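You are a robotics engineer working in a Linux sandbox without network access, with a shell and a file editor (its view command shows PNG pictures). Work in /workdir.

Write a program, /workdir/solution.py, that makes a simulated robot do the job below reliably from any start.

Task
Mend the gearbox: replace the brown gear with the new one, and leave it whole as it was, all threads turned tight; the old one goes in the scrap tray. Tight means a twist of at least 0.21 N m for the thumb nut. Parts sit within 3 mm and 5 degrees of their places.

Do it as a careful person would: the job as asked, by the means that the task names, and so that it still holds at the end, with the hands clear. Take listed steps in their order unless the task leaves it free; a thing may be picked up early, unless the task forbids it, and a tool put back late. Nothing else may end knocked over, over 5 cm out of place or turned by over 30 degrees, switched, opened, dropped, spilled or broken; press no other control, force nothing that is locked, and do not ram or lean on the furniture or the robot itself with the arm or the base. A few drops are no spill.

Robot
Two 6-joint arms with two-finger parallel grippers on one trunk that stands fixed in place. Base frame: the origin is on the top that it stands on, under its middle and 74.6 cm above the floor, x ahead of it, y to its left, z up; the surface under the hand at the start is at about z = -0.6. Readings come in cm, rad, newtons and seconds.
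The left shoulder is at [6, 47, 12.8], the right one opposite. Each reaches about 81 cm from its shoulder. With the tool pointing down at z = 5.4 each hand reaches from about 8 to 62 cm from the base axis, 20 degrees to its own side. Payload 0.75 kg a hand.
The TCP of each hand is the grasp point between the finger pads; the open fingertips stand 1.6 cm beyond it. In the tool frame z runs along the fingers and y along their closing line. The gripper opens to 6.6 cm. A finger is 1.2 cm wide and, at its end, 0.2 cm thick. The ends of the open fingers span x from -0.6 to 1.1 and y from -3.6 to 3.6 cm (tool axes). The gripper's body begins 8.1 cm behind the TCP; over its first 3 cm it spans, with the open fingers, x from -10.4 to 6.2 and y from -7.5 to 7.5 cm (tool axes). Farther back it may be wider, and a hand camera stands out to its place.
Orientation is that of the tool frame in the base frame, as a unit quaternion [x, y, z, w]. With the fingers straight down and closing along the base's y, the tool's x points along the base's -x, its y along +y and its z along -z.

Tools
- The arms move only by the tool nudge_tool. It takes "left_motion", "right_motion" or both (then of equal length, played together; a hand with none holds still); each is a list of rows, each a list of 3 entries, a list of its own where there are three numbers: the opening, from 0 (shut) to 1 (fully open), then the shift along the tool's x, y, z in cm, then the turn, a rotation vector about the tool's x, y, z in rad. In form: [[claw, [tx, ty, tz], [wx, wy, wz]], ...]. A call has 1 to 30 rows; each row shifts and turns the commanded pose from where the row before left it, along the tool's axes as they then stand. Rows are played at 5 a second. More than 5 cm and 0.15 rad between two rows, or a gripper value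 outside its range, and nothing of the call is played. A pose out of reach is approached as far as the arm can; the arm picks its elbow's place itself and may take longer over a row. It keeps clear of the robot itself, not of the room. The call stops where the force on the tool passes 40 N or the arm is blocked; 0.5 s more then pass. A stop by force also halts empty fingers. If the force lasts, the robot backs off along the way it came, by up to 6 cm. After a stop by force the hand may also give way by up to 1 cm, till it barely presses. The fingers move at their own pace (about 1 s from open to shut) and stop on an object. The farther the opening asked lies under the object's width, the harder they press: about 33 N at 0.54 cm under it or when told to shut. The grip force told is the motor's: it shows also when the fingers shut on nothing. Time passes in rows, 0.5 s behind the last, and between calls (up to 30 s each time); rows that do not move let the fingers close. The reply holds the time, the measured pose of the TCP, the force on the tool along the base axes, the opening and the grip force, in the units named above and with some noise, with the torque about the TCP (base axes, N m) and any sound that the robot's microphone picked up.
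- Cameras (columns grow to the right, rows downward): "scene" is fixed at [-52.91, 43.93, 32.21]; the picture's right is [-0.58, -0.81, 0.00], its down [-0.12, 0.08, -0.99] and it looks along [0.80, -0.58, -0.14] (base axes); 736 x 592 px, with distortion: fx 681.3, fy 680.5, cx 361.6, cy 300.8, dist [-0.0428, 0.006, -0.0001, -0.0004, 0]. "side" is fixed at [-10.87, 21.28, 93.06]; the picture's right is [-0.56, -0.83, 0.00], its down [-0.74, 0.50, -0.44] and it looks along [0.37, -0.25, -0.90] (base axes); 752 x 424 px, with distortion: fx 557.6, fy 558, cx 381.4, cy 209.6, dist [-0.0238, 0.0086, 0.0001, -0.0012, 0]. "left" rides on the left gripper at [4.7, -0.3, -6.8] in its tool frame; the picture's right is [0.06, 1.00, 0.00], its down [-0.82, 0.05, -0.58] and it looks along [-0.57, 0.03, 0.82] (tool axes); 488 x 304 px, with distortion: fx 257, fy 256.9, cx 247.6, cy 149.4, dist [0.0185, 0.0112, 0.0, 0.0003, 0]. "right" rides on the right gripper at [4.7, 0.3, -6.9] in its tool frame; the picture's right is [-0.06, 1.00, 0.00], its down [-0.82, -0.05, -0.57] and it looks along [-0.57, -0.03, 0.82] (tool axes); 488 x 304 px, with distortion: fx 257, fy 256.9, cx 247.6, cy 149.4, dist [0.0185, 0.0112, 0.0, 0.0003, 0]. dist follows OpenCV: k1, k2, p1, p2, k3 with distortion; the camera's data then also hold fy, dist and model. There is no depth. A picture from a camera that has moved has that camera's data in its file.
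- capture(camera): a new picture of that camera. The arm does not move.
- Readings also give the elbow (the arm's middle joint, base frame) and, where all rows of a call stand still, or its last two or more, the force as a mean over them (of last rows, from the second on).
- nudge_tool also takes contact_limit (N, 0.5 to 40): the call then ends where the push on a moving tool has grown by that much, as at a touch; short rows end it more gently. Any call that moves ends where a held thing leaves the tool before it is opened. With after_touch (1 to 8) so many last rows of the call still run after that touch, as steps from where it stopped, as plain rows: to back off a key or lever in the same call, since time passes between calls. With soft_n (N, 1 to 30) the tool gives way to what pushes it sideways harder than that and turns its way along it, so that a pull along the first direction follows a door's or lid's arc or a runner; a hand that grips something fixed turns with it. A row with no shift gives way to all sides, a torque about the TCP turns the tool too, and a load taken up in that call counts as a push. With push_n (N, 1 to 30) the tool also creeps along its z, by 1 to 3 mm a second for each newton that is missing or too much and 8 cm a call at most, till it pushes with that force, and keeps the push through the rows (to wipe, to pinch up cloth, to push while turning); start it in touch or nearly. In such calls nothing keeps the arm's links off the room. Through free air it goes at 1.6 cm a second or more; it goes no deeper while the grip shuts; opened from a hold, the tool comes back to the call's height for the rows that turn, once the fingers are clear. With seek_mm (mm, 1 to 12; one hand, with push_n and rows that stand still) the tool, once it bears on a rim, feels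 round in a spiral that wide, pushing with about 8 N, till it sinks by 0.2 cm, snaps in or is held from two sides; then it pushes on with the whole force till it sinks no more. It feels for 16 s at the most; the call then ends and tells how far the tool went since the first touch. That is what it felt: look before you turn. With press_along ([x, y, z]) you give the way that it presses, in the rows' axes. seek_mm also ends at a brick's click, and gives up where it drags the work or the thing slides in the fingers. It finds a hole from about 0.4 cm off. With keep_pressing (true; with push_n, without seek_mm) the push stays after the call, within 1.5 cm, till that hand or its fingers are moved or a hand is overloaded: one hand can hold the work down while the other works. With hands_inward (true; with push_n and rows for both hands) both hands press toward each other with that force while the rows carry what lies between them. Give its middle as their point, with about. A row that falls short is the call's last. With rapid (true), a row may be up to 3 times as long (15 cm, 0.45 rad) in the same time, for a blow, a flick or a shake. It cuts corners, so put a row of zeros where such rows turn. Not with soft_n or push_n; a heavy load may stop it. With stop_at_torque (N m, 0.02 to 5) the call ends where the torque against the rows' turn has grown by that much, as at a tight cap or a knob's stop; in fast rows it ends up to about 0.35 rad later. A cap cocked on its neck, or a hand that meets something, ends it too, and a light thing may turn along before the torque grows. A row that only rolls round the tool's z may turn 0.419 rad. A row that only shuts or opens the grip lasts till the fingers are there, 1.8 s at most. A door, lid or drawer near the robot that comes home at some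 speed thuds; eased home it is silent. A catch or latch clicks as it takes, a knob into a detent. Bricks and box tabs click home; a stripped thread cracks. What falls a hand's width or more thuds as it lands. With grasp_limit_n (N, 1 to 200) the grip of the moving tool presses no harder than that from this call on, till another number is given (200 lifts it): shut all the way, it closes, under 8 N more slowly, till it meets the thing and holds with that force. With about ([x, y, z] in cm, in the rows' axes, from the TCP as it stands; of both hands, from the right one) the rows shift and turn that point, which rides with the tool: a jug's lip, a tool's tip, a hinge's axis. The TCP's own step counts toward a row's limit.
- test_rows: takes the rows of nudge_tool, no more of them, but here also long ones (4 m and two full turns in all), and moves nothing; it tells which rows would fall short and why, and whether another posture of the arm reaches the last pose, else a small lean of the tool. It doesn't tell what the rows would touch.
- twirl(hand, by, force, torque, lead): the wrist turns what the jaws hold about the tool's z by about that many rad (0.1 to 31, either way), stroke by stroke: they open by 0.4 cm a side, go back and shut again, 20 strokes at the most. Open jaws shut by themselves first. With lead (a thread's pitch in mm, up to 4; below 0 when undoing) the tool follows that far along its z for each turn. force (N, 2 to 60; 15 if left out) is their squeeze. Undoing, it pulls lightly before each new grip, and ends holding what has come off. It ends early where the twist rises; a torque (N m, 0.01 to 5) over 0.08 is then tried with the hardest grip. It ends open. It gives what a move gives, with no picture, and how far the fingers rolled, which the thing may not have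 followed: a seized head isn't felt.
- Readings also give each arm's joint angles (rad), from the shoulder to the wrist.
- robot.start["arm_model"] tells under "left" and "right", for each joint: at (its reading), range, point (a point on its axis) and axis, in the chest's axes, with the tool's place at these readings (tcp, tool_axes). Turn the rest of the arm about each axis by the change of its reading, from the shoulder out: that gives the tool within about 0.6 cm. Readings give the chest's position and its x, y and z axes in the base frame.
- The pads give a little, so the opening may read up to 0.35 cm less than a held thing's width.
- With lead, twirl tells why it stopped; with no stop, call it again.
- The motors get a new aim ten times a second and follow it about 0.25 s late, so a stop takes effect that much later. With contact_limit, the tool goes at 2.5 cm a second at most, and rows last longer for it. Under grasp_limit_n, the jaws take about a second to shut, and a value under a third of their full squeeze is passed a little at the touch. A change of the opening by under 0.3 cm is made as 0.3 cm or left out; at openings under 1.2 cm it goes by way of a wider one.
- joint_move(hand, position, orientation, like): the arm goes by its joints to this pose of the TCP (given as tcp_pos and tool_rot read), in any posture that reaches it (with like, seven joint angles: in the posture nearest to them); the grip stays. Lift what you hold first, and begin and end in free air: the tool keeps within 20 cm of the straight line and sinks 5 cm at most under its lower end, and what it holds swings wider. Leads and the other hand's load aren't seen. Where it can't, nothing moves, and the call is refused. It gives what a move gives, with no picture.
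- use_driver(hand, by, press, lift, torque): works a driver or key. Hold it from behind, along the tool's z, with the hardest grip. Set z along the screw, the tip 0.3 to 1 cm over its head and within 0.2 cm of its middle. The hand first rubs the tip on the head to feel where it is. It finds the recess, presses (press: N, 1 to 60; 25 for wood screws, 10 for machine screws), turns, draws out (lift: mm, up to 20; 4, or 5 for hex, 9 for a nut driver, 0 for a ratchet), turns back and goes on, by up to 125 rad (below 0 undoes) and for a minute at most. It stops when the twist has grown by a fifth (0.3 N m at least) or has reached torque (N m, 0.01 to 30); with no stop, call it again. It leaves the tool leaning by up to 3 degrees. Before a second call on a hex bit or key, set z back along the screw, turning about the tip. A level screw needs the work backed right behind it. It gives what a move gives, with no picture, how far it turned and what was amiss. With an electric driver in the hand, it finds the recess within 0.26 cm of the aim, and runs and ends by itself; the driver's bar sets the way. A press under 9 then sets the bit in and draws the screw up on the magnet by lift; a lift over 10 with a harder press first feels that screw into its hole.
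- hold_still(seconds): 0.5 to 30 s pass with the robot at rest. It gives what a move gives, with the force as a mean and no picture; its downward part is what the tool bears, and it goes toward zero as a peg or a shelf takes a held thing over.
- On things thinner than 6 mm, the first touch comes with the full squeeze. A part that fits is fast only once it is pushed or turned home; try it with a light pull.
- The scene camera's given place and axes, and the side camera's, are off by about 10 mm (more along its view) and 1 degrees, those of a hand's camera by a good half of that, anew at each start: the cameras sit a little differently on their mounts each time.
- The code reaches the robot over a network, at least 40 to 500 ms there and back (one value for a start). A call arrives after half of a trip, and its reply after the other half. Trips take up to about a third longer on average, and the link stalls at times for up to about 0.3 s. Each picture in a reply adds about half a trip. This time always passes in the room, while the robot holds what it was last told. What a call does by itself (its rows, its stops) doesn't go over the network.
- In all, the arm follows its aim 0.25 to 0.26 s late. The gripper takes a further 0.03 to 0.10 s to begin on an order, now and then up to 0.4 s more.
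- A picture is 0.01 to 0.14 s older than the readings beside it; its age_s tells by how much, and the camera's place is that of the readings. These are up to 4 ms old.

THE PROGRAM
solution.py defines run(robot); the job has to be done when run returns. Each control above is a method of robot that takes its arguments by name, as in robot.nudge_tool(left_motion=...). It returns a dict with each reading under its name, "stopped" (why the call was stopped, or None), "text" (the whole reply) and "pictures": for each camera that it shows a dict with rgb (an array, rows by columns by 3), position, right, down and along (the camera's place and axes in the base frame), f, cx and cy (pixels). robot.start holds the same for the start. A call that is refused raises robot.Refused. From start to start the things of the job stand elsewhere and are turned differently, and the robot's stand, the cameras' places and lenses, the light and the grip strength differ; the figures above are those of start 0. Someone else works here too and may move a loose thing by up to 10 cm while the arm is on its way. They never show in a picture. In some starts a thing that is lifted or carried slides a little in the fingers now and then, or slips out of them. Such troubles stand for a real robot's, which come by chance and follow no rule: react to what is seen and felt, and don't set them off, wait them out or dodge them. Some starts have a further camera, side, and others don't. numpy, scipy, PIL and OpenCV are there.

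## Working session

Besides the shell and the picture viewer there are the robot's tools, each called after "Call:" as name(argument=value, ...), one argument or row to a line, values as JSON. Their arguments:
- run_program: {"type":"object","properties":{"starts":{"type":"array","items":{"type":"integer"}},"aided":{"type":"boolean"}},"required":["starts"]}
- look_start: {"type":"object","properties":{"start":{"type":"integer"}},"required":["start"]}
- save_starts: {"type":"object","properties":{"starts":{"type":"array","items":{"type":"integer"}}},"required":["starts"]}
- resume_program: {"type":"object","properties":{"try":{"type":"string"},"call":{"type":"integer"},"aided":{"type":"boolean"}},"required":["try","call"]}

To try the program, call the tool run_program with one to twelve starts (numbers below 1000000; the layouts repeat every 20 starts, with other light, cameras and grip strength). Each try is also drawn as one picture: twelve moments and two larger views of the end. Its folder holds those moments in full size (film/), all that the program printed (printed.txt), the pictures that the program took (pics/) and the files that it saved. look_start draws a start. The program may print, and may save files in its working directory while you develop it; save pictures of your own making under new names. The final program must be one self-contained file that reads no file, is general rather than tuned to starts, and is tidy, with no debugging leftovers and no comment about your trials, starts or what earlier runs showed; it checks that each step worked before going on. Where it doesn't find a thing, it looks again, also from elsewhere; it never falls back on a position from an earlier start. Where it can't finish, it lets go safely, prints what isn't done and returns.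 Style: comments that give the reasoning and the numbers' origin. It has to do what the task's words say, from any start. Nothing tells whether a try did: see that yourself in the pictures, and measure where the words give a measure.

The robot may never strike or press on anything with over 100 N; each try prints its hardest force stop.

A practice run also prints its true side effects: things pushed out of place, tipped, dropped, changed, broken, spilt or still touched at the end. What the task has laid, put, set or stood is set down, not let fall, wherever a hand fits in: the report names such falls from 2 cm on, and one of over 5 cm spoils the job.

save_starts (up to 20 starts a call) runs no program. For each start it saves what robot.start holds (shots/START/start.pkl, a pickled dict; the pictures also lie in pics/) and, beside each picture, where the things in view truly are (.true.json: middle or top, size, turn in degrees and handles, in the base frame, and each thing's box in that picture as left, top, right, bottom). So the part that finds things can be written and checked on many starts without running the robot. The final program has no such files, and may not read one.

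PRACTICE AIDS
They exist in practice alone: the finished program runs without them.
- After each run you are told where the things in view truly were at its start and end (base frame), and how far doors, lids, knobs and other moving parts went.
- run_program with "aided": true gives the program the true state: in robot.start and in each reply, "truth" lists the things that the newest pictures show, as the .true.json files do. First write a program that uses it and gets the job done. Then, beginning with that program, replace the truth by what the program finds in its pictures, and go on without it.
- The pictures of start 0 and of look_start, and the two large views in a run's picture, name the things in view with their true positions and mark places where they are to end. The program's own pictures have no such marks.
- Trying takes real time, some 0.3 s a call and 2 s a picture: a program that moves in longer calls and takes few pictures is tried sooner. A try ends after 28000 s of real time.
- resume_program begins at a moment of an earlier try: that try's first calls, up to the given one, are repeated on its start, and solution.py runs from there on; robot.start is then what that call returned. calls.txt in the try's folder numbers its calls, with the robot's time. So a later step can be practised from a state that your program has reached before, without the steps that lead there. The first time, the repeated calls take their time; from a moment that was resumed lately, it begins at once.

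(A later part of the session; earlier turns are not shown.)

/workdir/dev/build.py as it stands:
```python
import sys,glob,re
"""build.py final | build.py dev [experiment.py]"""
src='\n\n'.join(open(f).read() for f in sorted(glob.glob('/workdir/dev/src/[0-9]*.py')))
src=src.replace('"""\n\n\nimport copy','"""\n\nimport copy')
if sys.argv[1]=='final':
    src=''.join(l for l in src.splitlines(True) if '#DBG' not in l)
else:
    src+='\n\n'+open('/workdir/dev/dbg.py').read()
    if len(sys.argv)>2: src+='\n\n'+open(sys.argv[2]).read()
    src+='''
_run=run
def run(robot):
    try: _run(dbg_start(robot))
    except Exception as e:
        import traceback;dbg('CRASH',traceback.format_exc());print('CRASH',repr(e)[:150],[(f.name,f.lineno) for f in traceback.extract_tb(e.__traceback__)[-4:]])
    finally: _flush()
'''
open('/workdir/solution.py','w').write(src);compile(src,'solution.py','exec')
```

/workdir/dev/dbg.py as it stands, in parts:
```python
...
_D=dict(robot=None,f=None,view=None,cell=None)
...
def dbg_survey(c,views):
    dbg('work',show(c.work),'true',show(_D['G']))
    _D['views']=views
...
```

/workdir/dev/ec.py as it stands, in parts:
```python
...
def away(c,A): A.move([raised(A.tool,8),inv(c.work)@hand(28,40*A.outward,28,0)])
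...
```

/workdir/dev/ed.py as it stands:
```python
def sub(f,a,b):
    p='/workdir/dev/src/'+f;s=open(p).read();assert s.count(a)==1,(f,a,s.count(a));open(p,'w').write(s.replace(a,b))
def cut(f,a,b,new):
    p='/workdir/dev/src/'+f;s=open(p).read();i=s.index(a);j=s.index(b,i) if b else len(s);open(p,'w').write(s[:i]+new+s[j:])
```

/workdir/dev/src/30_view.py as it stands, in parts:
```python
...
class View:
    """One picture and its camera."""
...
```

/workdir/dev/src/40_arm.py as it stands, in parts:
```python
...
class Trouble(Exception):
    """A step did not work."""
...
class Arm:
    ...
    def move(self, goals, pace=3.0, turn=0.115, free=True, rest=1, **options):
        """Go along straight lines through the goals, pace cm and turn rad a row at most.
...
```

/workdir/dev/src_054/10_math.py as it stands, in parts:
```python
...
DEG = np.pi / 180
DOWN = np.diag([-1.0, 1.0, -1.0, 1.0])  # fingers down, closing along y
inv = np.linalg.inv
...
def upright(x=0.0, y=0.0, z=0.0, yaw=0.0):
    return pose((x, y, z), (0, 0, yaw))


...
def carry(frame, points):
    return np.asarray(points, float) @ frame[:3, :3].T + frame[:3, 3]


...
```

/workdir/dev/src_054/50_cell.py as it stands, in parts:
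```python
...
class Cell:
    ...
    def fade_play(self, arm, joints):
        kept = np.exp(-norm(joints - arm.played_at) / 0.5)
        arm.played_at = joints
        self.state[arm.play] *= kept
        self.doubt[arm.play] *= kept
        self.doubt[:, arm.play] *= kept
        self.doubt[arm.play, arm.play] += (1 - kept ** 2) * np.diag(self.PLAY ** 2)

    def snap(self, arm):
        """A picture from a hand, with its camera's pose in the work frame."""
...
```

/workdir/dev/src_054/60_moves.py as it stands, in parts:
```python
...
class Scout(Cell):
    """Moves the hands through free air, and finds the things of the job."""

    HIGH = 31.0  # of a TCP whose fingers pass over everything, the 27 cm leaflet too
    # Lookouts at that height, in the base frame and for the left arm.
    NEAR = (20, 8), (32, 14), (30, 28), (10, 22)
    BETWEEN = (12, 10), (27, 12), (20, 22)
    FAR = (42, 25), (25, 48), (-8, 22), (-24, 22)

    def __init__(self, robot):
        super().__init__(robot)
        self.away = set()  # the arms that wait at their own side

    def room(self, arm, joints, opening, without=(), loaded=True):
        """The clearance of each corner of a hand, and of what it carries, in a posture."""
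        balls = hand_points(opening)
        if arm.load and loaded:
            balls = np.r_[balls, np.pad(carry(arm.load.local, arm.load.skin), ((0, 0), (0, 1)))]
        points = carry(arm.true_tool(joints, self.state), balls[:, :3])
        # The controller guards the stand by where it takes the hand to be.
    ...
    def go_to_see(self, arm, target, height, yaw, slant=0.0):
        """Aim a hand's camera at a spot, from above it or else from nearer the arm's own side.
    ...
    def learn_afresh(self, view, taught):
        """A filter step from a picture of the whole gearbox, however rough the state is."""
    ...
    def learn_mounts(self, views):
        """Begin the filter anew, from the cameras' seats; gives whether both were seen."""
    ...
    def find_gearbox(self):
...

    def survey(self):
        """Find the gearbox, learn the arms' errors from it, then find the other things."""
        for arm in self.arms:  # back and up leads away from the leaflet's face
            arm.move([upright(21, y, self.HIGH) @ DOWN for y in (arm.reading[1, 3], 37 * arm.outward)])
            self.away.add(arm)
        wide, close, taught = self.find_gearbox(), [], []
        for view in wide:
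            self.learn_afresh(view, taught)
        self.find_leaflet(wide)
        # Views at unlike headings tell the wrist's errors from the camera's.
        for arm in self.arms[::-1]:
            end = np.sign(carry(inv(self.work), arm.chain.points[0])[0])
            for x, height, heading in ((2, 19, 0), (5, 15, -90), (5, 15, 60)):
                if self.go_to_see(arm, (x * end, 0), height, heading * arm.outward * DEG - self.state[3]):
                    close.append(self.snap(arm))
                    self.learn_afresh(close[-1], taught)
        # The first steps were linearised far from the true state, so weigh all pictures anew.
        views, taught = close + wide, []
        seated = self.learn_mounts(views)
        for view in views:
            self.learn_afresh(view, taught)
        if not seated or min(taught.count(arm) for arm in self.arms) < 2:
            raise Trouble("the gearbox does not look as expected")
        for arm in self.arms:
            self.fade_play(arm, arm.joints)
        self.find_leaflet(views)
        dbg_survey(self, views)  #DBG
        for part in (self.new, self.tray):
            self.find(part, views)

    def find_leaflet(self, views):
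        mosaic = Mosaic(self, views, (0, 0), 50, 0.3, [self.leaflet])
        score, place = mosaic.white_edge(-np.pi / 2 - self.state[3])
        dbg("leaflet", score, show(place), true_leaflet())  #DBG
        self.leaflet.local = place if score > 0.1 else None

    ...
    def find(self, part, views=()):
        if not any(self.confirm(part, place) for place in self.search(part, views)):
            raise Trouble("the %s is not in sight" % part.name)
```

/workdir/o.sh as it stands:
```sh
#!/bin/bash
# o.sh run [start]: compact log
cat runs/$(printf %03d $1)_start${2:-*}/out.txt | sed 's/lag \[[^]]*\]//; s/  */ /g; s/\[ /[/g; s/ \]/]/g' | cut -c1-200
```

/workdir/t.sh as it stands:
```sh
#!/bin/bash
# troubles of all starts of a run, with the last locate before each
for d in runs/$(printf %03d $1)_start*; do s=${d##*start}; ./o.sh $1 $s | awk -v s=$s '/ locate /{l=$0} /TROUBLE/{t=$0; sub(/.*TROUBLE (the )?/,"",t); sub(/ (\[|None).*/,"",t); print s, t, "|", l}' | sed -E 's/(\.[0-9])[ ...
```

```bash
cd /workdir/dev; rm -rf ../shots/3??; python3 - <<'E'
from ed import *
cut('60_moves.py','    def survey(self):','    def find_leaflet(self','''    def learn_arms(self, wide):
        """Learn the arms' errors from these pictures of the gearbox and from closer ones; gives them all."""
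        close, taught = [], []
        for view in wide:
            self.learn_afresh(view, taught)
        self.find_leaflet(wide)
        for stations in self.STATIONS:
            for arm in self.arms[::-1]:
                end = np.sign(carry(inv(self.work), arm.chain.points[0])[0])
                for x, height, heading in stations:
                    if self.go_to_see(arm, (x * end, 0), height, heading * arm.outward * DEG - self.state[3]):
                        close.append(self.snap(arm))
                        self.learn_afresh(close[-1], taught)
            # The first steps were linearised far from the true state, so weigh all pictures anew.
            views, taught = close + wide, []
            seated = self.learn_mounts(views)
            for view in views:
                self.learn_afresh(view, taught)
            for arm in self.arms:
                self.fade_play(arm, arm.joints)
            if seated and min(taught.count(arm) for arm in self.arms) > 1:
                return views
        raise Trouble("the gearbox does not look as expected")

    def survey(self):
        """Find the gearbox, learn the arms' errors from it, then find the other things."""
        for arm in self.arms:  # back and up leads away from the leaflet's face
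            arm.move([upright(21, y, self.HIGH) @ DOWN for y in (arm.reading[1, 3], 37 * arm.outward)])
            self.away.add(arm)
        views = self.learn_arms(self.find_gearbox())
        self.find_leaflet(views)
        dbg_survey(self, views)  #DBG
        for part in (self.new, self.tray):
            self.find(part, views)

''')
sub('60_moves.py','''    FAR = (42, 25), (25, 48), (-8, 22), (-24, 22)
''','''    FAR = (42, 25), (25, 48), (-8, 22), (-24, 22)
    # Close views of the gearbox (cm toward the arm's end of it, height, heading in degrees),
    # and a spare set. Unlike headings tell the wrist's errors from the camera's.
    STATIONS = [(2, 19, 0), (5, 15, -90), (5, 15, 60)], [(0, 24, -45), (-3, 20, 30), (0, 17, -130)]
''')
E
cat > x_cast.py <<'E'
_vi=View.__init__
def _cast(self,p):
    g={301:(.72,1,1.35),302:(1.5,.95,.68)}.get(_D['start'])
    if g: p=dict(p,rgb=np.clip(np.asarray(p['rgb'])*np.array(g),0,255).round())
    _vi(self,p)
View.__init__=_cast
def print(*a,**k):
    import builtins
    if not str(a[0]).startswith(('trying','thumb')): builtins.print(*a,**k)
E
python3 build.py dev x_cast.py
```

```text
(no output)
```

Call:
run_program(
  starts=[205,301,302,345,387,398],
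  aided=true,
)

```text
start 205: the program ran to its end; ended at 1783 s after 724 calls; force stops 0; side effects: none; picture: runs/061_start205/film.png
truly, at the start (base frame, cm): brass pinion middle [22.9, 12.4, 3.4], turned -86.0 degrees; large gear middle [23.6, 2.4, 1.9], turned -86.0 degrees; new gear middle [8.8, 0.9, 0.5], turned -169.0 degrees; bridge bar middle [23.3, 7.0, 3.8], turned -86.0 degrees; hand wheel middle [22.9, 12.4, 7.1], turned -86.0 degrees; thumb nut middle [22.5, 17.7, 5.1], turned -86.0 degrees; thumb nut middle [24.1, -3.8, 5.1], turned -86.0 degrees; brown gear middle [23.2, 8.4, 1.9], turned -86.0 degrees; scrap top [14.4, -18.6, -0.3], turned -16.0 degrees; leaflet middle [43.8, 20.6, 12.6], turned -80.0 degrees; scrap tray middle [14.4, -18.6, 0.6], turned -16.0 degrees
truly, at the end (base frame, cm): brass pinion middle [22.9, 12.5, 3.4], turned -86.0 degrees; large gear middle [23.6, 2.4, 1.9], turned -86.0 degrees; new gear middle [23.2, 8.4, 1.9], turned 112.0 degrees; bridge bar middle [23.4, 7.0, 3.8], turned -86.0 degrees; hand wheel middle [23.0, 12.5, 7.1], turned -86.0 degrees; thumb nut middle [22.5, 17.7, 5.1], turned 152.0 degrees; thumb nut middle [24.1, -3.8, 5.1], turned 175.0 degrees; brown gear middle [14.8, -18.6, 0.9], turned 74.0 degrees; scrap top [14.4, -18.6, -0.3], turned -16.0 degrees; leaflet middle [43.8, 20.6, 12.6], turned -80.0 degrees; scrap tray middle [14.4, -18.6, 0.6], turned -16.0 degrees
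done

start 301: the program ran to its end; ended at 1908 s after 758 calls; force stops 0; side effects: none; picture: runs/061_start301/film.png
truly, at the start (base frame, cm): brass pinion middle [10.7, 2.2, 3.9], turned -91.0 degrees; large gear middle [10.5, -7.9, 2.4], turned -91.0 degrees; new gear middle [20.9, -14.7, 1.0], turned -25.0 degrees; bridge bar middle [10.6, -3.3, 4.3], turned -91.0 degrees; hand wheel middle [10.7, 2.2, 7.6], turned -91.0 degrees; thumb nut middle [10.7, 7.5, 5.6], turned -91.0 degrees; thumb nut middle [10.5, -14.1, 5.6], turned -91.0 degrees; brown gear middle [10.6, -1.9, 2.4], turned -91.0 degrees; scrap top [3.2, -27.9, 0.2], turned -173.0 degrees; scrap tray middle [3.2, -27.9, 1.1], turned -173.0 degrees
truly, at the end (base frame, cm): brass pinion middle [10.7, 2.2, 3.9], turned -90.0 degrees; large gear middle [10.5, -7.9, 2.4], turned -91.0 degrees; new gear middle [10.6, -1.9, 2.4], turned 162.0 degrees; bridge bar middle [10.6, -3.3, 4.3], turned -91.0 degrees; hand wheel middle [10.6, 2.1, 7.6], turned -91.0 degrees; thumb nut middle [10.7, 7.5, 5.6], turned 58.0 degrees; thumb nut middle [10.5, -14.1, 5.6], turned 84.0 degrees; brown gear middle [3.4, -28.1, 1.4], turned 34.0 degrees; scrap top [3.2, -27.9, 0.2], turned -173.0 degrees; scrap tray middle [3.2, -27.9, 1.1], turned -173.0 degrees; oil can middle [48.9, -53.8, 9.1], turned -79.0 degrees; leaflet middle [43.9, 7.6, 13.1], turned -92.0 degrees
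done

start 302: the program ran to its end; ended at 1738 s after 672 calls; force stops 0; side effects: none; picture: runs/061_start302/film.png
truly, at the start (base frame, cm): brass pinion middle [32.4, 20.0, 3.1], turned -85.0 degrees; large gear middle [33.4, 9.9, 1.7], turned -85.0 degrees; new gear middle [12.8, -6.1, 0.3], turned -29.0 degrees; bridge bar middle [33.0, 14.5, 3.5], turned -85.0 degrees; hand wheel middle [32.4, 20.0, 6.9], turned -85.0 degrees; thumb nut middle [32.0, 25.2, 4.9], turned -85.0 degrees; thumb nut middle [33.9, 3.7, 4.9], turned -85.0 degrees; brown gear middle [32.8, 15.9, 1.7], turned -85.0 degrees; scrap top [44.8, -15.7, -0.5], turned 70.0 degrees; leaflet middle [57.7, 27.5, 12.3], turned -75.0 degrees; scrap tray middle [44.8, -15.7, 0.3], turned 70.0 degrees
truly, at the end (base frame, cm): brass pinion middle [32.5, 20.0, 3.1], turned -84.0 degrees; large gear middle [33.4, 9.9, 1.7], turned -86.0 degrees; new gear middle [32.8, 15.9, 1.7], turned -156.0 degrees; bridge bar middle [32.9, 14.5, 3.5], turned -84.0 degrees; hand wheel middle [32.4, 20.0, 6.9], turned -84.0 degrees; thumb nut middle [32.0, 25.2, 4.9], turned -159.0 degrees; thumb nut middle [33.9, 3.7, 4.9], turned -172.0 degrees; brown gear middle [45.3, -15.1, 0.7], turned 100.0 degrees; scrap top [44.8, -15.7, -0.5], turned 70.0 degrees; scrap tray middle [44.8, -15.7, 0.3], turned 70.0 degrees; leaflet middle [57.7, 27.5, 12.3], turned -75.0 degrees
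done

start 345: the program ran to its end; ended at 1635 s after 723 calls; force stops 0; side effects: none; picture: runs/061_start345/film.png
truly, at the start (base frame, cm): brass pinion middle [22.9, 12.4, 3.5], turned -86.0 degrees; large gear middle [23.6, 2.4, 2.1], turned -86.0 degrees; new gear middle [8.8, 0.9, 0.7], turned -169.0 degrees; bridge bar middle [23.3, 7.0, 3.9], turned -86.0 degrees; hand wheel middle [22.9, 12.4, 7.3], turned -86.0 degrees; thumb nut middle [22.5, 17.7, 5.3], turned -86.0 degrees; thumb nut middle [24.1, -3.8, 5.3], turned -86.0 degrees; brown gear middle [23.2, 8.4, 2.1], turned -86.0 degrees; scrap top [14.4, -18.6, -0.1], turned -16.0 degrees; leaflet middle [43.8, 20.6, 12.7], turned -80.0 degrees; scrap tray middle [14.4, -18.6, 0.7], turned -16.0 degrees
truly, at the end (base frame, cm): brass pinion middle [22.9, 12.4, 3.5], turned -87.0 degrees; large gear middle [23.6, 2.4, 2.1], turned -86.0 degrees; new gear middle [23.2, 8.4, 2.1], turned 94.0 degrees; bridge bar middle [23.3, 7.0, 3.9], turned -86.0 degrees; hand wheel middle [22.9, 12.4, 7.3], turned -85.0 degrees; thumb nut middle [22.5, 17.7, 5.3], turned 148.0 degrees; thumb nut middle [24.1, -3.8, 5.3], turned 175.0 degrees; brown gear middle [14.7, -18.8, 1.1], turned 75.0 degrees; scrap top [14.4, -18.6, -0.1], turned -16.0 degrees; leaflet middle [43.8, 20.6, 12.7], turned -80.0 degrees; scrap tray middle [14.4, -18.6, 0.7], turned -16.0 degrees
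done

start 387: the program ran to its end; ended at 1585 s after 663 calls; force stops 0; side effects: none; picture: runs/061_start387/film.png
truly, at the start (base frame, cm): brass pinion middle [18.3, 20.1, 3.5], turned -76.0 degrees; large gear middle [20.8, 10.3, 2.1], turned -76.0 degrees; new gear middle [8.4, -7.8, 0.7], turned -83.0 degrees; bridge bar middle [19.7, 14.8, 3.9], turned -76.0 degrees; hand wheel middle [18.3, 20.1, 7.3], turned -76.0 degrees; thumb nut middle [17.0, 25.2, 5.3], turned -76.0 degrees; thumb nut middle [22.4, 4.3, 5.3], turned -76.0 degrees; brown gear middle [19.3, 16.2, 2.1], turned -76.0 degrees; scrap top [30.1, -15.1, -0.1], turned -82.0 degrees; leaflet middle [38.9, 34.1, 12.7], turned -71.0 degrees; scrap tray middle [30.1, -15.1, 0.7], turned -82.0 degrees
truly, at the end (base frame, cm): brass pinion middle [18.3, 20.1, 3.5], turned -75.0 degrees; large gear middle [20.8, 10.3, 2.1], turned -76.0 degrees; new gear middle [19.3, 16.2, 2.1], turned -149.0 degrees; bridge bar middle [19.7, 14.8, 3.9], turned -76.0 degrees; hand wheel middle [18.3, 20.1, 7.3], turned -75.0 degrees; thumb nut middle [17.0, 25.2, 5.3], turned 151.0 degrees; thumb nut middle [22.4, 4.3, 5.3], turned -174.0 degrees; brown gear middle [30.1, -14.4, 1.1], turned 9.0 degrees; scrap top [30.1, -15.1, -0.1], turned -82.0 degrees; leaflet middle [38.9, 34.1, 12.7], turned -71.0 degrees; scrap tray middle [30.1, -15.1, 0.7], turned -82.0 degrees
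done

start 398: the program ran to its end; ended at 1559 s after 734 calls; force stops 0; side effects: none; picture: runs/061_start398/film.png
truly, at the start (base frame, cm): brass pinion middle [9.4, 10.0, 3.2], turned -84.0 degrees; large gear middle [10.6, 0.0, 1.7], turned -84.0 degrees; new gear middle [1.4, -20.2, 0.3], turned 86.0 degrees; bridge bar middle [10.1, 4.5, 3.6], turned -84.0 degrees; hand wheel middle [9.4, 10.0, 6.9], turned -84.0 degrees; thumb nut middle [8.8, 15.3, 4.9], turned -84.0 degrees; thumb nut middle [11.3, -6.2, 4.9], turned -84.0 degrees; brown gear middle [9.9, 6.0, 1.7], turned -84.0 degrees; scrap top [21.1, -22.8, -0.5], turned -52.0 degrees; leaflet middle [42.4, 20.3, 12.4], turned -86.0 degrees; scrap tray middle [21.1, -22.8, 0.4], turned -52.0 degrees; oil can middle [54.5, -40.7, 8.4], turned -72.0 degrees
truly, at the end (base frame, cm): brass pinion middle [9.4, 10.0, 3.2], turned -85.0 degrees; large gear middle [10.6, 0.0, 1.7], turned -84.0 degrees; new gear middle [9.9, 5.9, 1.7], turned 78.0 degrees; bridge bar middle [10.1, 4.5, 3.6], turned -84.0 degrees; hand wheel middle [9.5, 10.0, 6.9], turned -84.0 degrees; thumb nut middle [8.8, 15.3, 4.9], turned -141.0 degrees; thumb nut middle [11.3, -6.2, 4.9], turned 57.0 degrees; brown gear middle [21.2, -22.8, 0.7], turned 9.0 degrees; scrap top [21.1, -22.8, -0.5], turned -52.0 degrees; scrap tray middle [21.1, -22.8, 0.4], turned -52.0 degrees; leaflet middle [42.4, 20.3, 12.4], turned -86.0 degrees; oil can middle [54.5, -40.7, 8.4], turned -72.0 degrees
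done
```

```bash
cd /workdir; ./t.sh 56 4
```

```text
cat: runs/056_startc.sh/out.txt: No such file or directory
```

```bash
cd /workdir; ./t.sh 61 4; cd dev; python3 build.py final; cp ../solution.py final_v4.py; rm -rf src_061; cp -r src src_061; awk 'length>120' ../solution.py; grep -n -i "dbg\|checkpoint\|truth\|open(\|pickle\|trial\|start [0-9]" ../solution.py
```

```text
(no output)
```

Call:
run_program(
  starts=[410,411,412,413,414,415,416,417,418,419],
)

```text
start 410: the program ran to its end; ended at 1594 s after 695 calls; force stops 0; side effects: none; picture: runs/062_start410/film.png
truly, at the start (base frame, cm): brass pinion middle [15.0, 1.5, 3.8], turned -100.0 degrees; large gear middle [13.2, -8.5, 2.4], turned -100.0 degrees; new gear middle [26.2, -1.3, 1.0], turned 23.0 degrees; bridge bar middle [14.0, -4.0, 4.2], turned -100.0 degrees; hand wheel middle [15.0, 1.5, 7.6], turned -100.0 degrees; thumb nut middle [16.0, 6.7, 5.6], turned -100.0 degrees; thumb nut middle [12.1, -14.6, 5.6], turned -100.0 degrees; brown gear middle [14.3, -2.5, 2.4], turned -100.0 degrees; scrap top [17.6, -29.3, 0.2], turned -115.0 degrees; leaflet middle [47.3, -16.0, 13.0], turned -103.0 degrees; scrap tray middle [17.6, -29.3, 1.0], turned -115.0 degrees; oil can middle [43.3, -60.2, 9.1], turned -88.0 degrees
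truly, at the end (base frame, cm): brass pinion middle [15.0, 1.5, 3.8], turned -100.0 degrees; large gear middle [13.2, -8.5, 2.4], turned -100.0 degrees; new gear middle [14.3, -2.5, 2.4], turned 97.0 degrees; bridge bar middle [14.0, -4.0, 4.2], turned -100.0 degrees; hand wheel middle [15.0, 1.5, 7.6], turned -101.0 degrees; thumb nut middle [16.0, 6.7, 5.6], turned 142.0 degrees; thumb nut middle [12.1, -14.6, 5.6], turned -157.0 degrees; brown gear middle [18.2, -28.6, 1.4], turned -85.0 degrees; scrap top [17.6, -29.3, 0.2], turned -115.0 degrees; scrap tray middle [17.6, -29.3, 1.0], turned -115.0 degrees; leaflet middle [47.3, -16.0, 13.0], turned -103.0 degrees; oil can middle [43.3, -60.2, 9.1], turned -88.0 degrees
thumb nut tightened to 0.50 N m
thumb nut tightened to 0.43 N m
done

start 411: the program ran to its end; ended at 1691 s after 654 calls; force stops 0; side effects: none; picture: runs/062_start411/film.png
truly, at the start (base frame, cm): brass pinion middle [25.0, -1.8, 4.0], turned -98.0 degrees; large gear middle [23.6, -11.8, 2.5], turned -98.0 degrees; new gear middle [30.3, -23.5, 1.1], turned -27.0 degrees; bridge bar middle [24.2, -7.3, 4.4], turned -98.0 degrees; hand wheel middle [25.0, -1.8, 7.7], turned -98.0 degrees; thumb nut middle [25.7, 3.4, 5.7], turned -98.0 degrees; thumb nut middle [22.8, -18.0, 5.7], turned -98.0 degrees; brown gear middle [24.4, -5.8, 2.5], turned -98.0 degrees; scrap top [23.9, -37.1, 0.3], turned -103.0 degrees; scrap tray middle [23.9, -37.1, 1.2], turned -103.0 degrees; leaflet middle [51.8, -20.4, 13.2], turned -111.0 degrees; oil can middle [56.3, -61.9, 9.2], turned -86.0 degrees
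truly, at the end (base frame, cm): brass pinion middle [25.0, -1.8, 4.0], turned -99.0 degrees; large gear middle [23.6, -11.8, 2.5], turned -98.0 degrees; new gear middle [24.4, -5.8, 2.5], turned -63.0 degrees; bridge bar middle [24.2, -7.3, 4.4], turned -97.0 degrees; hand wheel middle [25.0, -1.8, 7.7], turned -98.0 degrees; thumb nut middle [25.7, 3.4, 5.7], turned 141.0 degrees; thumb nut middle [22.8, -18.0, 5.7], turned 177.0 degrees; brown gear middle [24.0, -37.1, 1.5], turned -77.0 degrees; scrap top [23.9, -37.1, 0.3], turned -103.0 degrees; scrap tray middle [23.9, -37.1, 1.2], turned -103.0 degrees; leaflet middle [51.8, -20.4, 13.2], turned -111.0 degrees
thumb nut tightened to 0.43 N m
thumb nut tightened to 0.45 N m
done

start 412: the program ran to its end; ended at 1692 s after 730 calls; force stops 0; side effects: none; picture: runs/062_start412/film.png
truly, at the start (base frame, cm): brass pinion middle [16.5, 14.3, 3.2], turned -76.0 degrees; large gear middle [19.0, 4.5, 1.7], turned -76.0 degrees; new gear middle [12.9, -20.0, 0.3], turned -164.0 degrees; bridge bar middle [17.8, 9.0, 3.6], turned -76.0 degrees; hand wheel middle [16.5, 14.3, 6.9], turned -76.0 degrees; thumb nut middle [15.2, 19.5, 4.9], turned -76.0 degrees; thumb nut middle [20.5, -1.5, 4.9], turned -76.0 degrees; brown gear middle [17.5, 10.4, 1.7], turned -76.0 degrees; scrap top [29.2, -21.5, -0.5], turned -95.0 degrees; leaflet middle [40.0, 24.6, 12.4], turned -82.0 degrees; scrap tray middle [29.2, -21.5, 0.4], turned -95.0 degrees
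truly, at the end (base frame, cm): brass pinion middle [16.5, 14.3, 3.2], turned -76.0 degrees; large gear middle [19.0, 4.5, 1.7], turned -76.0 degrees; new gear middle [17.5, 10.4, 1.7], turned 122.0 degrees; bridge bar middle [17.9, 9.0, 3.6], turned -76.0 degrees; hand wheel middle [16.5, 14.3, 6.9], turned -76.0 degrees; thumb nut middle [15.2, 19.5, 4.9], turned 177.0 degrees; thumb nut middle [20.5, -1.5, 4.9], turned 153.0 degrees; brown gear middle [29.7, -21.7, 0.7], turned 129.0 degrees; scrap top [29.2, -21.5, -0.5], turned -95.0 degrees; leaflet middle [40.0, 24.6, 12.4], turned -82.0 degrees; scrap tray middle [29.2, -21.5, 0.4], turned -95.0 degrees
thumb nut tightened to 0.55 N m
thumb nut tightened to 0.48 N m
done

start 413: the program ran to its end; ended at 1634 s after 669 calls; force stops 0; side effects: none; picture: runs/062_start413/film.png
truly, at the start (base frame, cm): brass pinion middle [13.5, 5.2, 3.2], turned -60.0 degrees; large gear middle [18.5, -3.6, 1.8], turned -60.0 degrees; new gear middle [25.0, -23.6, 0.4], turned 103.0 degrees; bridge bar middle [16.2, 0.4, 3.6], turned -60.0 degrees; hand wheel middle [13.5, 5.2, 7.0], turned -60.0 degrees; thumb nut middle [10.8, 9.7, 5.0], turned -60.0 degrees; thumb nut middle [21.6, -8.9, 5.0], turned -60.0 degrees; brown gear middle [15.5, 1.7, 1.8], turned -60.0 degrees; scrap top [37.6, -19.9, -0.4], turned -58.0 degrees; leaflet middle [44.1, 9.0, 12.4], turned -66.0 degrees; scrap tray middle [37.6, -19.9, 0.4], turned -58.0 degrees
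truly, at the end (base frame, cm): brass pinion middle [13.4, 5.2, 3.2], turned -60.0 degrees; large gear middle [18.5, -3.6, 1.8], turned -58.0 degrees; new gear middle [15.5, 1.6, 1.8], turned 100.0 degrees; bridge bar middle [16.2, 0.5, 3.6], turned -60.0 degrees; hand wheel middle [13.5, 5.2, 7.0], turned -60.0 degrees; thumb nut middle [10.8, 9.7, 5.0], turned -120.0 degrees; thumb nut middle [21.6, -8.9, 5.0], turned -159.0 degrees; brown gear middle [36.8, -20.0, 0.8], turned 125.0 degrees; scrap top [37.6, -19.9, -0.4], turned -58.0 degrees; scrap tray middle [37.6, -19.9, 0.4], turned -58.0 degrees; leaflet middle [44.1, 9.0, 12.4], turned -66.0 degrees
thumb nut tightened to 0.43 N m
thumb nut tightened to 0.45 N m
trying again: the hand wheel is not where it was
done

start 414: the program ran to its end; ended at 1537 s after 655 calls; force stops 0; side effects: none; picture: runs/062_start414/film.png
truly, at the start (base frame, cm): brass pinion middle [15.9, -1.1, 3.7], turned -84.0 degrees; large gear middle [17.0, -11.2, 2.3], turned -84.0 degrees; new gear middle [9.5, -29.7, 0.9], turned -52.0 degrees; bridge bar middle [16.5, -6.6, 4.1], turned -84.0 degrees; hand wheel middle [15.9, -1.1, 7.5], turned -84.0 degrees; thumb nut middle [15.3, 4.1, 5.5], turned -84.0 degrees; thumb nut middle [17.7, -17.3, 5.5], turned -84.0 degrees; brown gear middle [16.3, -5.2, 2.3], turned -84.0 degrees; scrap top [23.3, -30.4, 0.1], turned -76.0 degrees; scrap tray middle [23.3, -30.4, 0.9], turned -76.0 degrees
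truly, at the end (base frame, cm): brass pinion middle [15.9, -1.1, 3.7], turned -84.0 degrees; large gear middle [17.0, -11.2, 2.3], turned -84.0 degrees; new gear middle [16.3, -5.2, 2.3], turned -48.0 degrees; bridge bar middle [16.6, -6.7, 4.1], turned -84.0 degrees; hand wheel middle [15.9, -1.1, 7.5], turned -84.0 degrees; thumb nut middle [15.3, 4.1, 5.5], turned 152.0 degrees; thumb nut middle [17.7, -17.3, 5.5], turned 163.0 degrees; brown gear middle [23.5, -29.8, 1.3], turned -76.0 degrees; scrap top [23.3, -30.4, 0.1], turned -76.0 degrees; scrap tray middle [23.3, -30.4, 0.9], turned -76.0 degrees
thumb nut tightened to 0.46 N m
thumb nut tightened to 0.47 N m
done

start 415: the program ran to its end; ended at 1655 s after 664 calls; force stops 0; side effects: none; picture: runs/062_start415/film.png
truly, at the start (base frame, cm): brass pinion middle [18.9, 6.7, 3.3], turned -76.0 degrees; large gear middle [21.4, -3.0, 1.8], turned -76.0 degrees; new gear middle [10.9, -20.6, 0.4], turned 154.0 degrees; bridge bar middle [20.2, 1.4, 3.7], turned -76.0 degrees; hand wheel middle [18.9, 6.7, 7.0], turned -76.0 degrees; thumb nut middle [17.6, 11.9, 5.0], turned -76.0 degrees; thumb nut middle [22.9, -9.0, 5.0], turned -76.0 degrees; brown gear middle [19.9, 2.8, 1.8], turned -76.0 degrees; scrap top [29.7, -26.0, -0.4], turned 145.0 degrees; scrap tray middle [29.7, -26.0, 0.5], turned 145.0 degrees; leaflet middle [47.8, 16.7, 12.5], turned -80.0 degrees
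truly, at the end (base frame, cm): brass pinion middle [18.9, 6.7, 3.3], turned -76.0 degrees; large gear middle [21.4, -3.0, 1.8], turned -75.0 degrees; new gear middle [19.9, 2.8, 1.8], turned 157.0 degrees; bridge bar middle [20.3, 1.3, 3.7], turned -76.0 degrees; hand wheel middle [18.9, 6.7, 7.0], turned -76.0 degrees; thumb nut middle [17.6, 11.9, 5.0], turned 163.0 degrees; thumb nut middle [22.9, -9.0, 5.0], turned -174.0 degrees; brown gear middle [29.8, -26.0, 0.8], turned -66.0 degrees; scrap top [29.7, -26.0, -0.4], turned 145.0 degrees; scrap tray middle [29.7, -26.0, 0.5], turned 145.0 degrees; leaflet middle [47.8, 16.7, 12.5], turned -80.0 degrees
trying again: the thumb nut is not where it was
thumb nut tightened to 0.48 N m
thumb nut tightened to 0.48 N m
done

start 416: the program ran to its end; ended at 1552 s after 682 calls; force stops 0; side effects: none; picture: runs/062_start416/film.png
truly, at the start (base frame, cm): brass pinion middle [23.4, 7.4, 4.0], turned -80.0 degrees; large gear middle [25.2, -2.6, 2.5], turned -80.0 degrees; new gear middle [38.6, -8.2, 1.1], turned -161.0 degrees; bridge bar middle [24.4, 2.0, 4.4], turned -80.0 degrees; hand wheel middle [23.4, 7.4, 7.7], turned -80.0 degrees; thumb nut middle [22.5, 12.6, 5.7], turned -80.0 degrees; thumb nut middle [26.3, -8.7, 5.7], turned -80.0 degrees; brown gear middle [24.1, 3.4, 2.5], turned -80.0 degrees; scrap top [37.0, -21.4, 0.3], turned -81.0 degrees; scrap tray middle [37.0, -21.4, 1.2], turned -81.0 degrees; leaflet middle [58.1, 8.5, 13.2], turned -73.0 degrees
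truly, at the end (base frame, cm): brass pinion middle [23.4, 7.4, 4.0], turned -80.0 degrees; large gear middle [25.2, -2.6, 2.5], turned -80.0 degrees; new gear middle [24.1, 3.4, 2.5], turned 9.0 degrees; bridge bar middle [24.3, 2.0, 4.4], turned -80.0 degrees; hand wheel middle [23.4, 7.3, 7.7], turned -80.0 degrees; thumb nut middle [22.5, 12.6, 5.7], turned 159.0 degrees; thumb nut middle [26.3, -8.7, 5.7], turned 142.0 degrees; brown gear middle [37.0, -20.9, 1.5], turned -31.0 degrees; scrap top [37.0, -21.4, 0.3], turned -81.0 degrees; scrap tray middle [37.0, -21.4, 1.2], turned -81.0 degrees
thumb nut tightened to 0.45 N m
thumb nut tightened to 0.45 N m
done

start 417: the program ran to its end; ended at 1658 s after 668 calls; force stops 0; side effects: none; picture: runs/062_start417/film.png
truly, at the start (base frame, cm): brass pinion middle [19.5, 0.0, 3.9], turned -77.0 degrees; large gear middle [21.8, -9.8, 2.5], turned -77.0 degrees; new gear middle [17.7, -28.4, 1.1], turned -59.0 degrees; bridge bar middle [20.8, -5.4, 4.3], turned -77.0 degrees; hand wheel middle [19.5, 0.0, 7.7], turned -77.0 degrees; thumb nut middle [18.4, 5.2, 5.7], turned -77.0 degrees; thumb nut middle [23.1, -15.9, 5.7], turned -77.0 degrees; brown gear middle [20.4, -3.9, 2.5], turned -77.0 degrees; scrap top [40.3, -29.3, 0.3], turned -75.0 degrees; scrap tray middle [40.3, -29.3, 1.1], turned -75.0 degrees; oil can middle [69.8, -45.5, 9.2], turned -65.0 degrees
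truly, at the end (base frame, cm): brass pinion middle [19.5, 0.0, 3.9], turned -77.0 degrees; large gear middle [21.8, -9.8, 2.5], turned -77.0 degrees; new gear middle [20.4, -4.0, 2.5], turned -60.0 degrees; bridge bar middle [20.8, -5.4, 4.3], turned -78.0 degrees; hand wheel middle [19.5, 0.0, 7.7], turned -77.0 degrees; thumb nut middle [18.4, 5.2, 5.7], turned 141.0 degrees; thumb nut middle [23.1, -15.9, 5.7], turned -146.0 degrees; brown gear middle [40.1, -28.9, 1.5], turned -43.0 degrees; scrap top [40.3, -29.3, 0.3], turned -75.0 degrees; scrap tray middle [40.3, -29.3, 1.1], turned -75.0 degrees; leaflet middle [40.0, 6.1, 13.1], turned -76.0 degrees
thumb nut tightened to 0.42 N m
thumb nut tightened to 0.55 N m
done

start 418: the program ran to its end; ended at 1770 s after 737 calls; force stops 0; side effects: none; picture: runs/062_start418/film.png
truly, at the start (base frame, cm): brass pinion middle [9.4, 10.0, 3.5], turned -84.0 degrees; large gear middle [10.6, 0.0, 2.0], turned -84.0 degrees; new gear middle [1.4, -20.2, 0.6], turned 86.0 degrees; bridge bar middle [10.1, 4.5, 3.9], turned -84.0 degrees; hand wheel middle [9.4, 10.0, 7.2], turned -84.0 degrees; thumb nut middle [8.8, 15.3, 5.2], turned -84.0 degrees; thumb nut middle [11.3, -6.2, 5.2], turned -84.0 degrees; brown gear middle [9.9, 6.0, 2.0], turned -84.0 degrees; scrap top [21.1, -22.8, -0.2], turned -52.0 degrees; leaflet middle [42.4, 20.3, 12.7], turned -86.0 degrees; oil can middle [54.5, -40.7, 8.7], turned -72.0 degrees; scrap tray middle [21.1, -22.8, 0.7], turned -52.0 degrees
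truly, at the end (base frame, cm): brass pinion middle [9.5, 10.0, 3.5], turned -83.0 degrees; large gear middle [10.6, 0.0, 2.0], turned -84.0 degrees; new gear middle [9.9, 6.0, 2.0], turned 77.0 degrees; bridge bar middle [10.1, 4.5, 3.9], turned -84.0 degrees; hand wheel middle [9.4, 10.0, 7.2], turned -83.0 degrees; thumb nut middle [8.8, 15.3, 5.2], turned 169.0 degrees; thumb nut middle [11.3, -6.2, 5.2], turned 58.0 degrees; brown gear middle [21.2, -22.8, 1.0], turned 9.0 degrees; scrap top [21.1, -22.8, -0.2], turned -52.0 degrees; scrap tray middle [21.1, -22.8, 0.7], turned -52.0 degrees; leaflet middle [42.4, 20.3, 12.7], turned -86.0 degrees; oil can middle [54.5, -40.7, 8.7], turned -72.0 degrees
thumb nut tightened to 0.45 N m
thumb nut tightened to 0.47 N m
done

start 419: the program ran to its end; ended at 1634 s after 670 calls; force stops 0; side effects: none; picture: runs/062_start419/film.png
truly, at the start (base frame, cm): brass pinion middle [21.3, -1.0, 3.3], turned -88.0 degrees; large gear middle [21.7, -11.1, 1.9], turned -88.0 degrees; new gear middle [2.3, -29.6, 0.5], turned -122.0 degrees; bridge bar middle [21.5, -6.5, 3.7], turned -88.0 degrees; hand wheel middle [21.3, -1.0, 7.1], turned -88.0 degrees; thumb nut middle [21.1, 4.3, 5.0], turned -88.0 degrees; thumb nut middle [21.9, -17.3, 5.0], turned -88.0 degrees; brown gear middle [21.5, -5.1, 1.9], turned -88.0 degrees; scrap top [26.2, -33.5, -0.3], turned 46.0 degrees; scrap tray middle [26.2, -33.5, 0.5], turned 46.0 degrees; leaflet middle [48.2, -11.7, 12.5], turned -92.0 degrees; oil can middle [62.4, -55.0, 8.5], turned -76.0 degrees
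truly, at the end (base frame, cm): brass pinion middle [21.3, -1.0, 3.3], turned -87.0 degrees; large gear middle [21.7, -11.1, 1.9], turned -88.0 degrees; new gear middle [21.5, -5.1, 1.9], turned -124.0 degrees; bridge bar middle [21.5, -6.6, 3.7], turned -88.0 degrees; hand wheel middle [21.4, -1.0, 7.1], turned -88.0 degrees; thumb nut middle [21.1, 4.3, 5.0], turned 146.0 degrees; thumb nut middle [21.9, -17.3, 5.1], turned 143.0 degrees; brown gear middle [26.0, -33.4, 0.9], turned -73.0 degrees; scrap top [26.2, -33.5, -0.3], turned 46.0 degrees; scrap tray middle [26.2, -33.5, 0.5], turned 46.0 degrees; leaflet middle [48.2, -11.7, 12.5], turned -92.0 degrees
trying again: the bridge bar slipped out of the fingers
thumb nut tightened to 0.43 N m
thumb nut tightened to 0.48 N m
done
```

```bash
cd /workdir && cmp solution.py dev/final_v4.py && echo same && wc -l solution.py && grep -n "open(\|dbg\|truth\|pickle\|imread\|imwrite" solution.py | head; ls
```

```text
same
2081 solution.py
c.sh
dev
e.sh
o.sh
pics
runs
shots
solution.py
start0
t.sh
v
```

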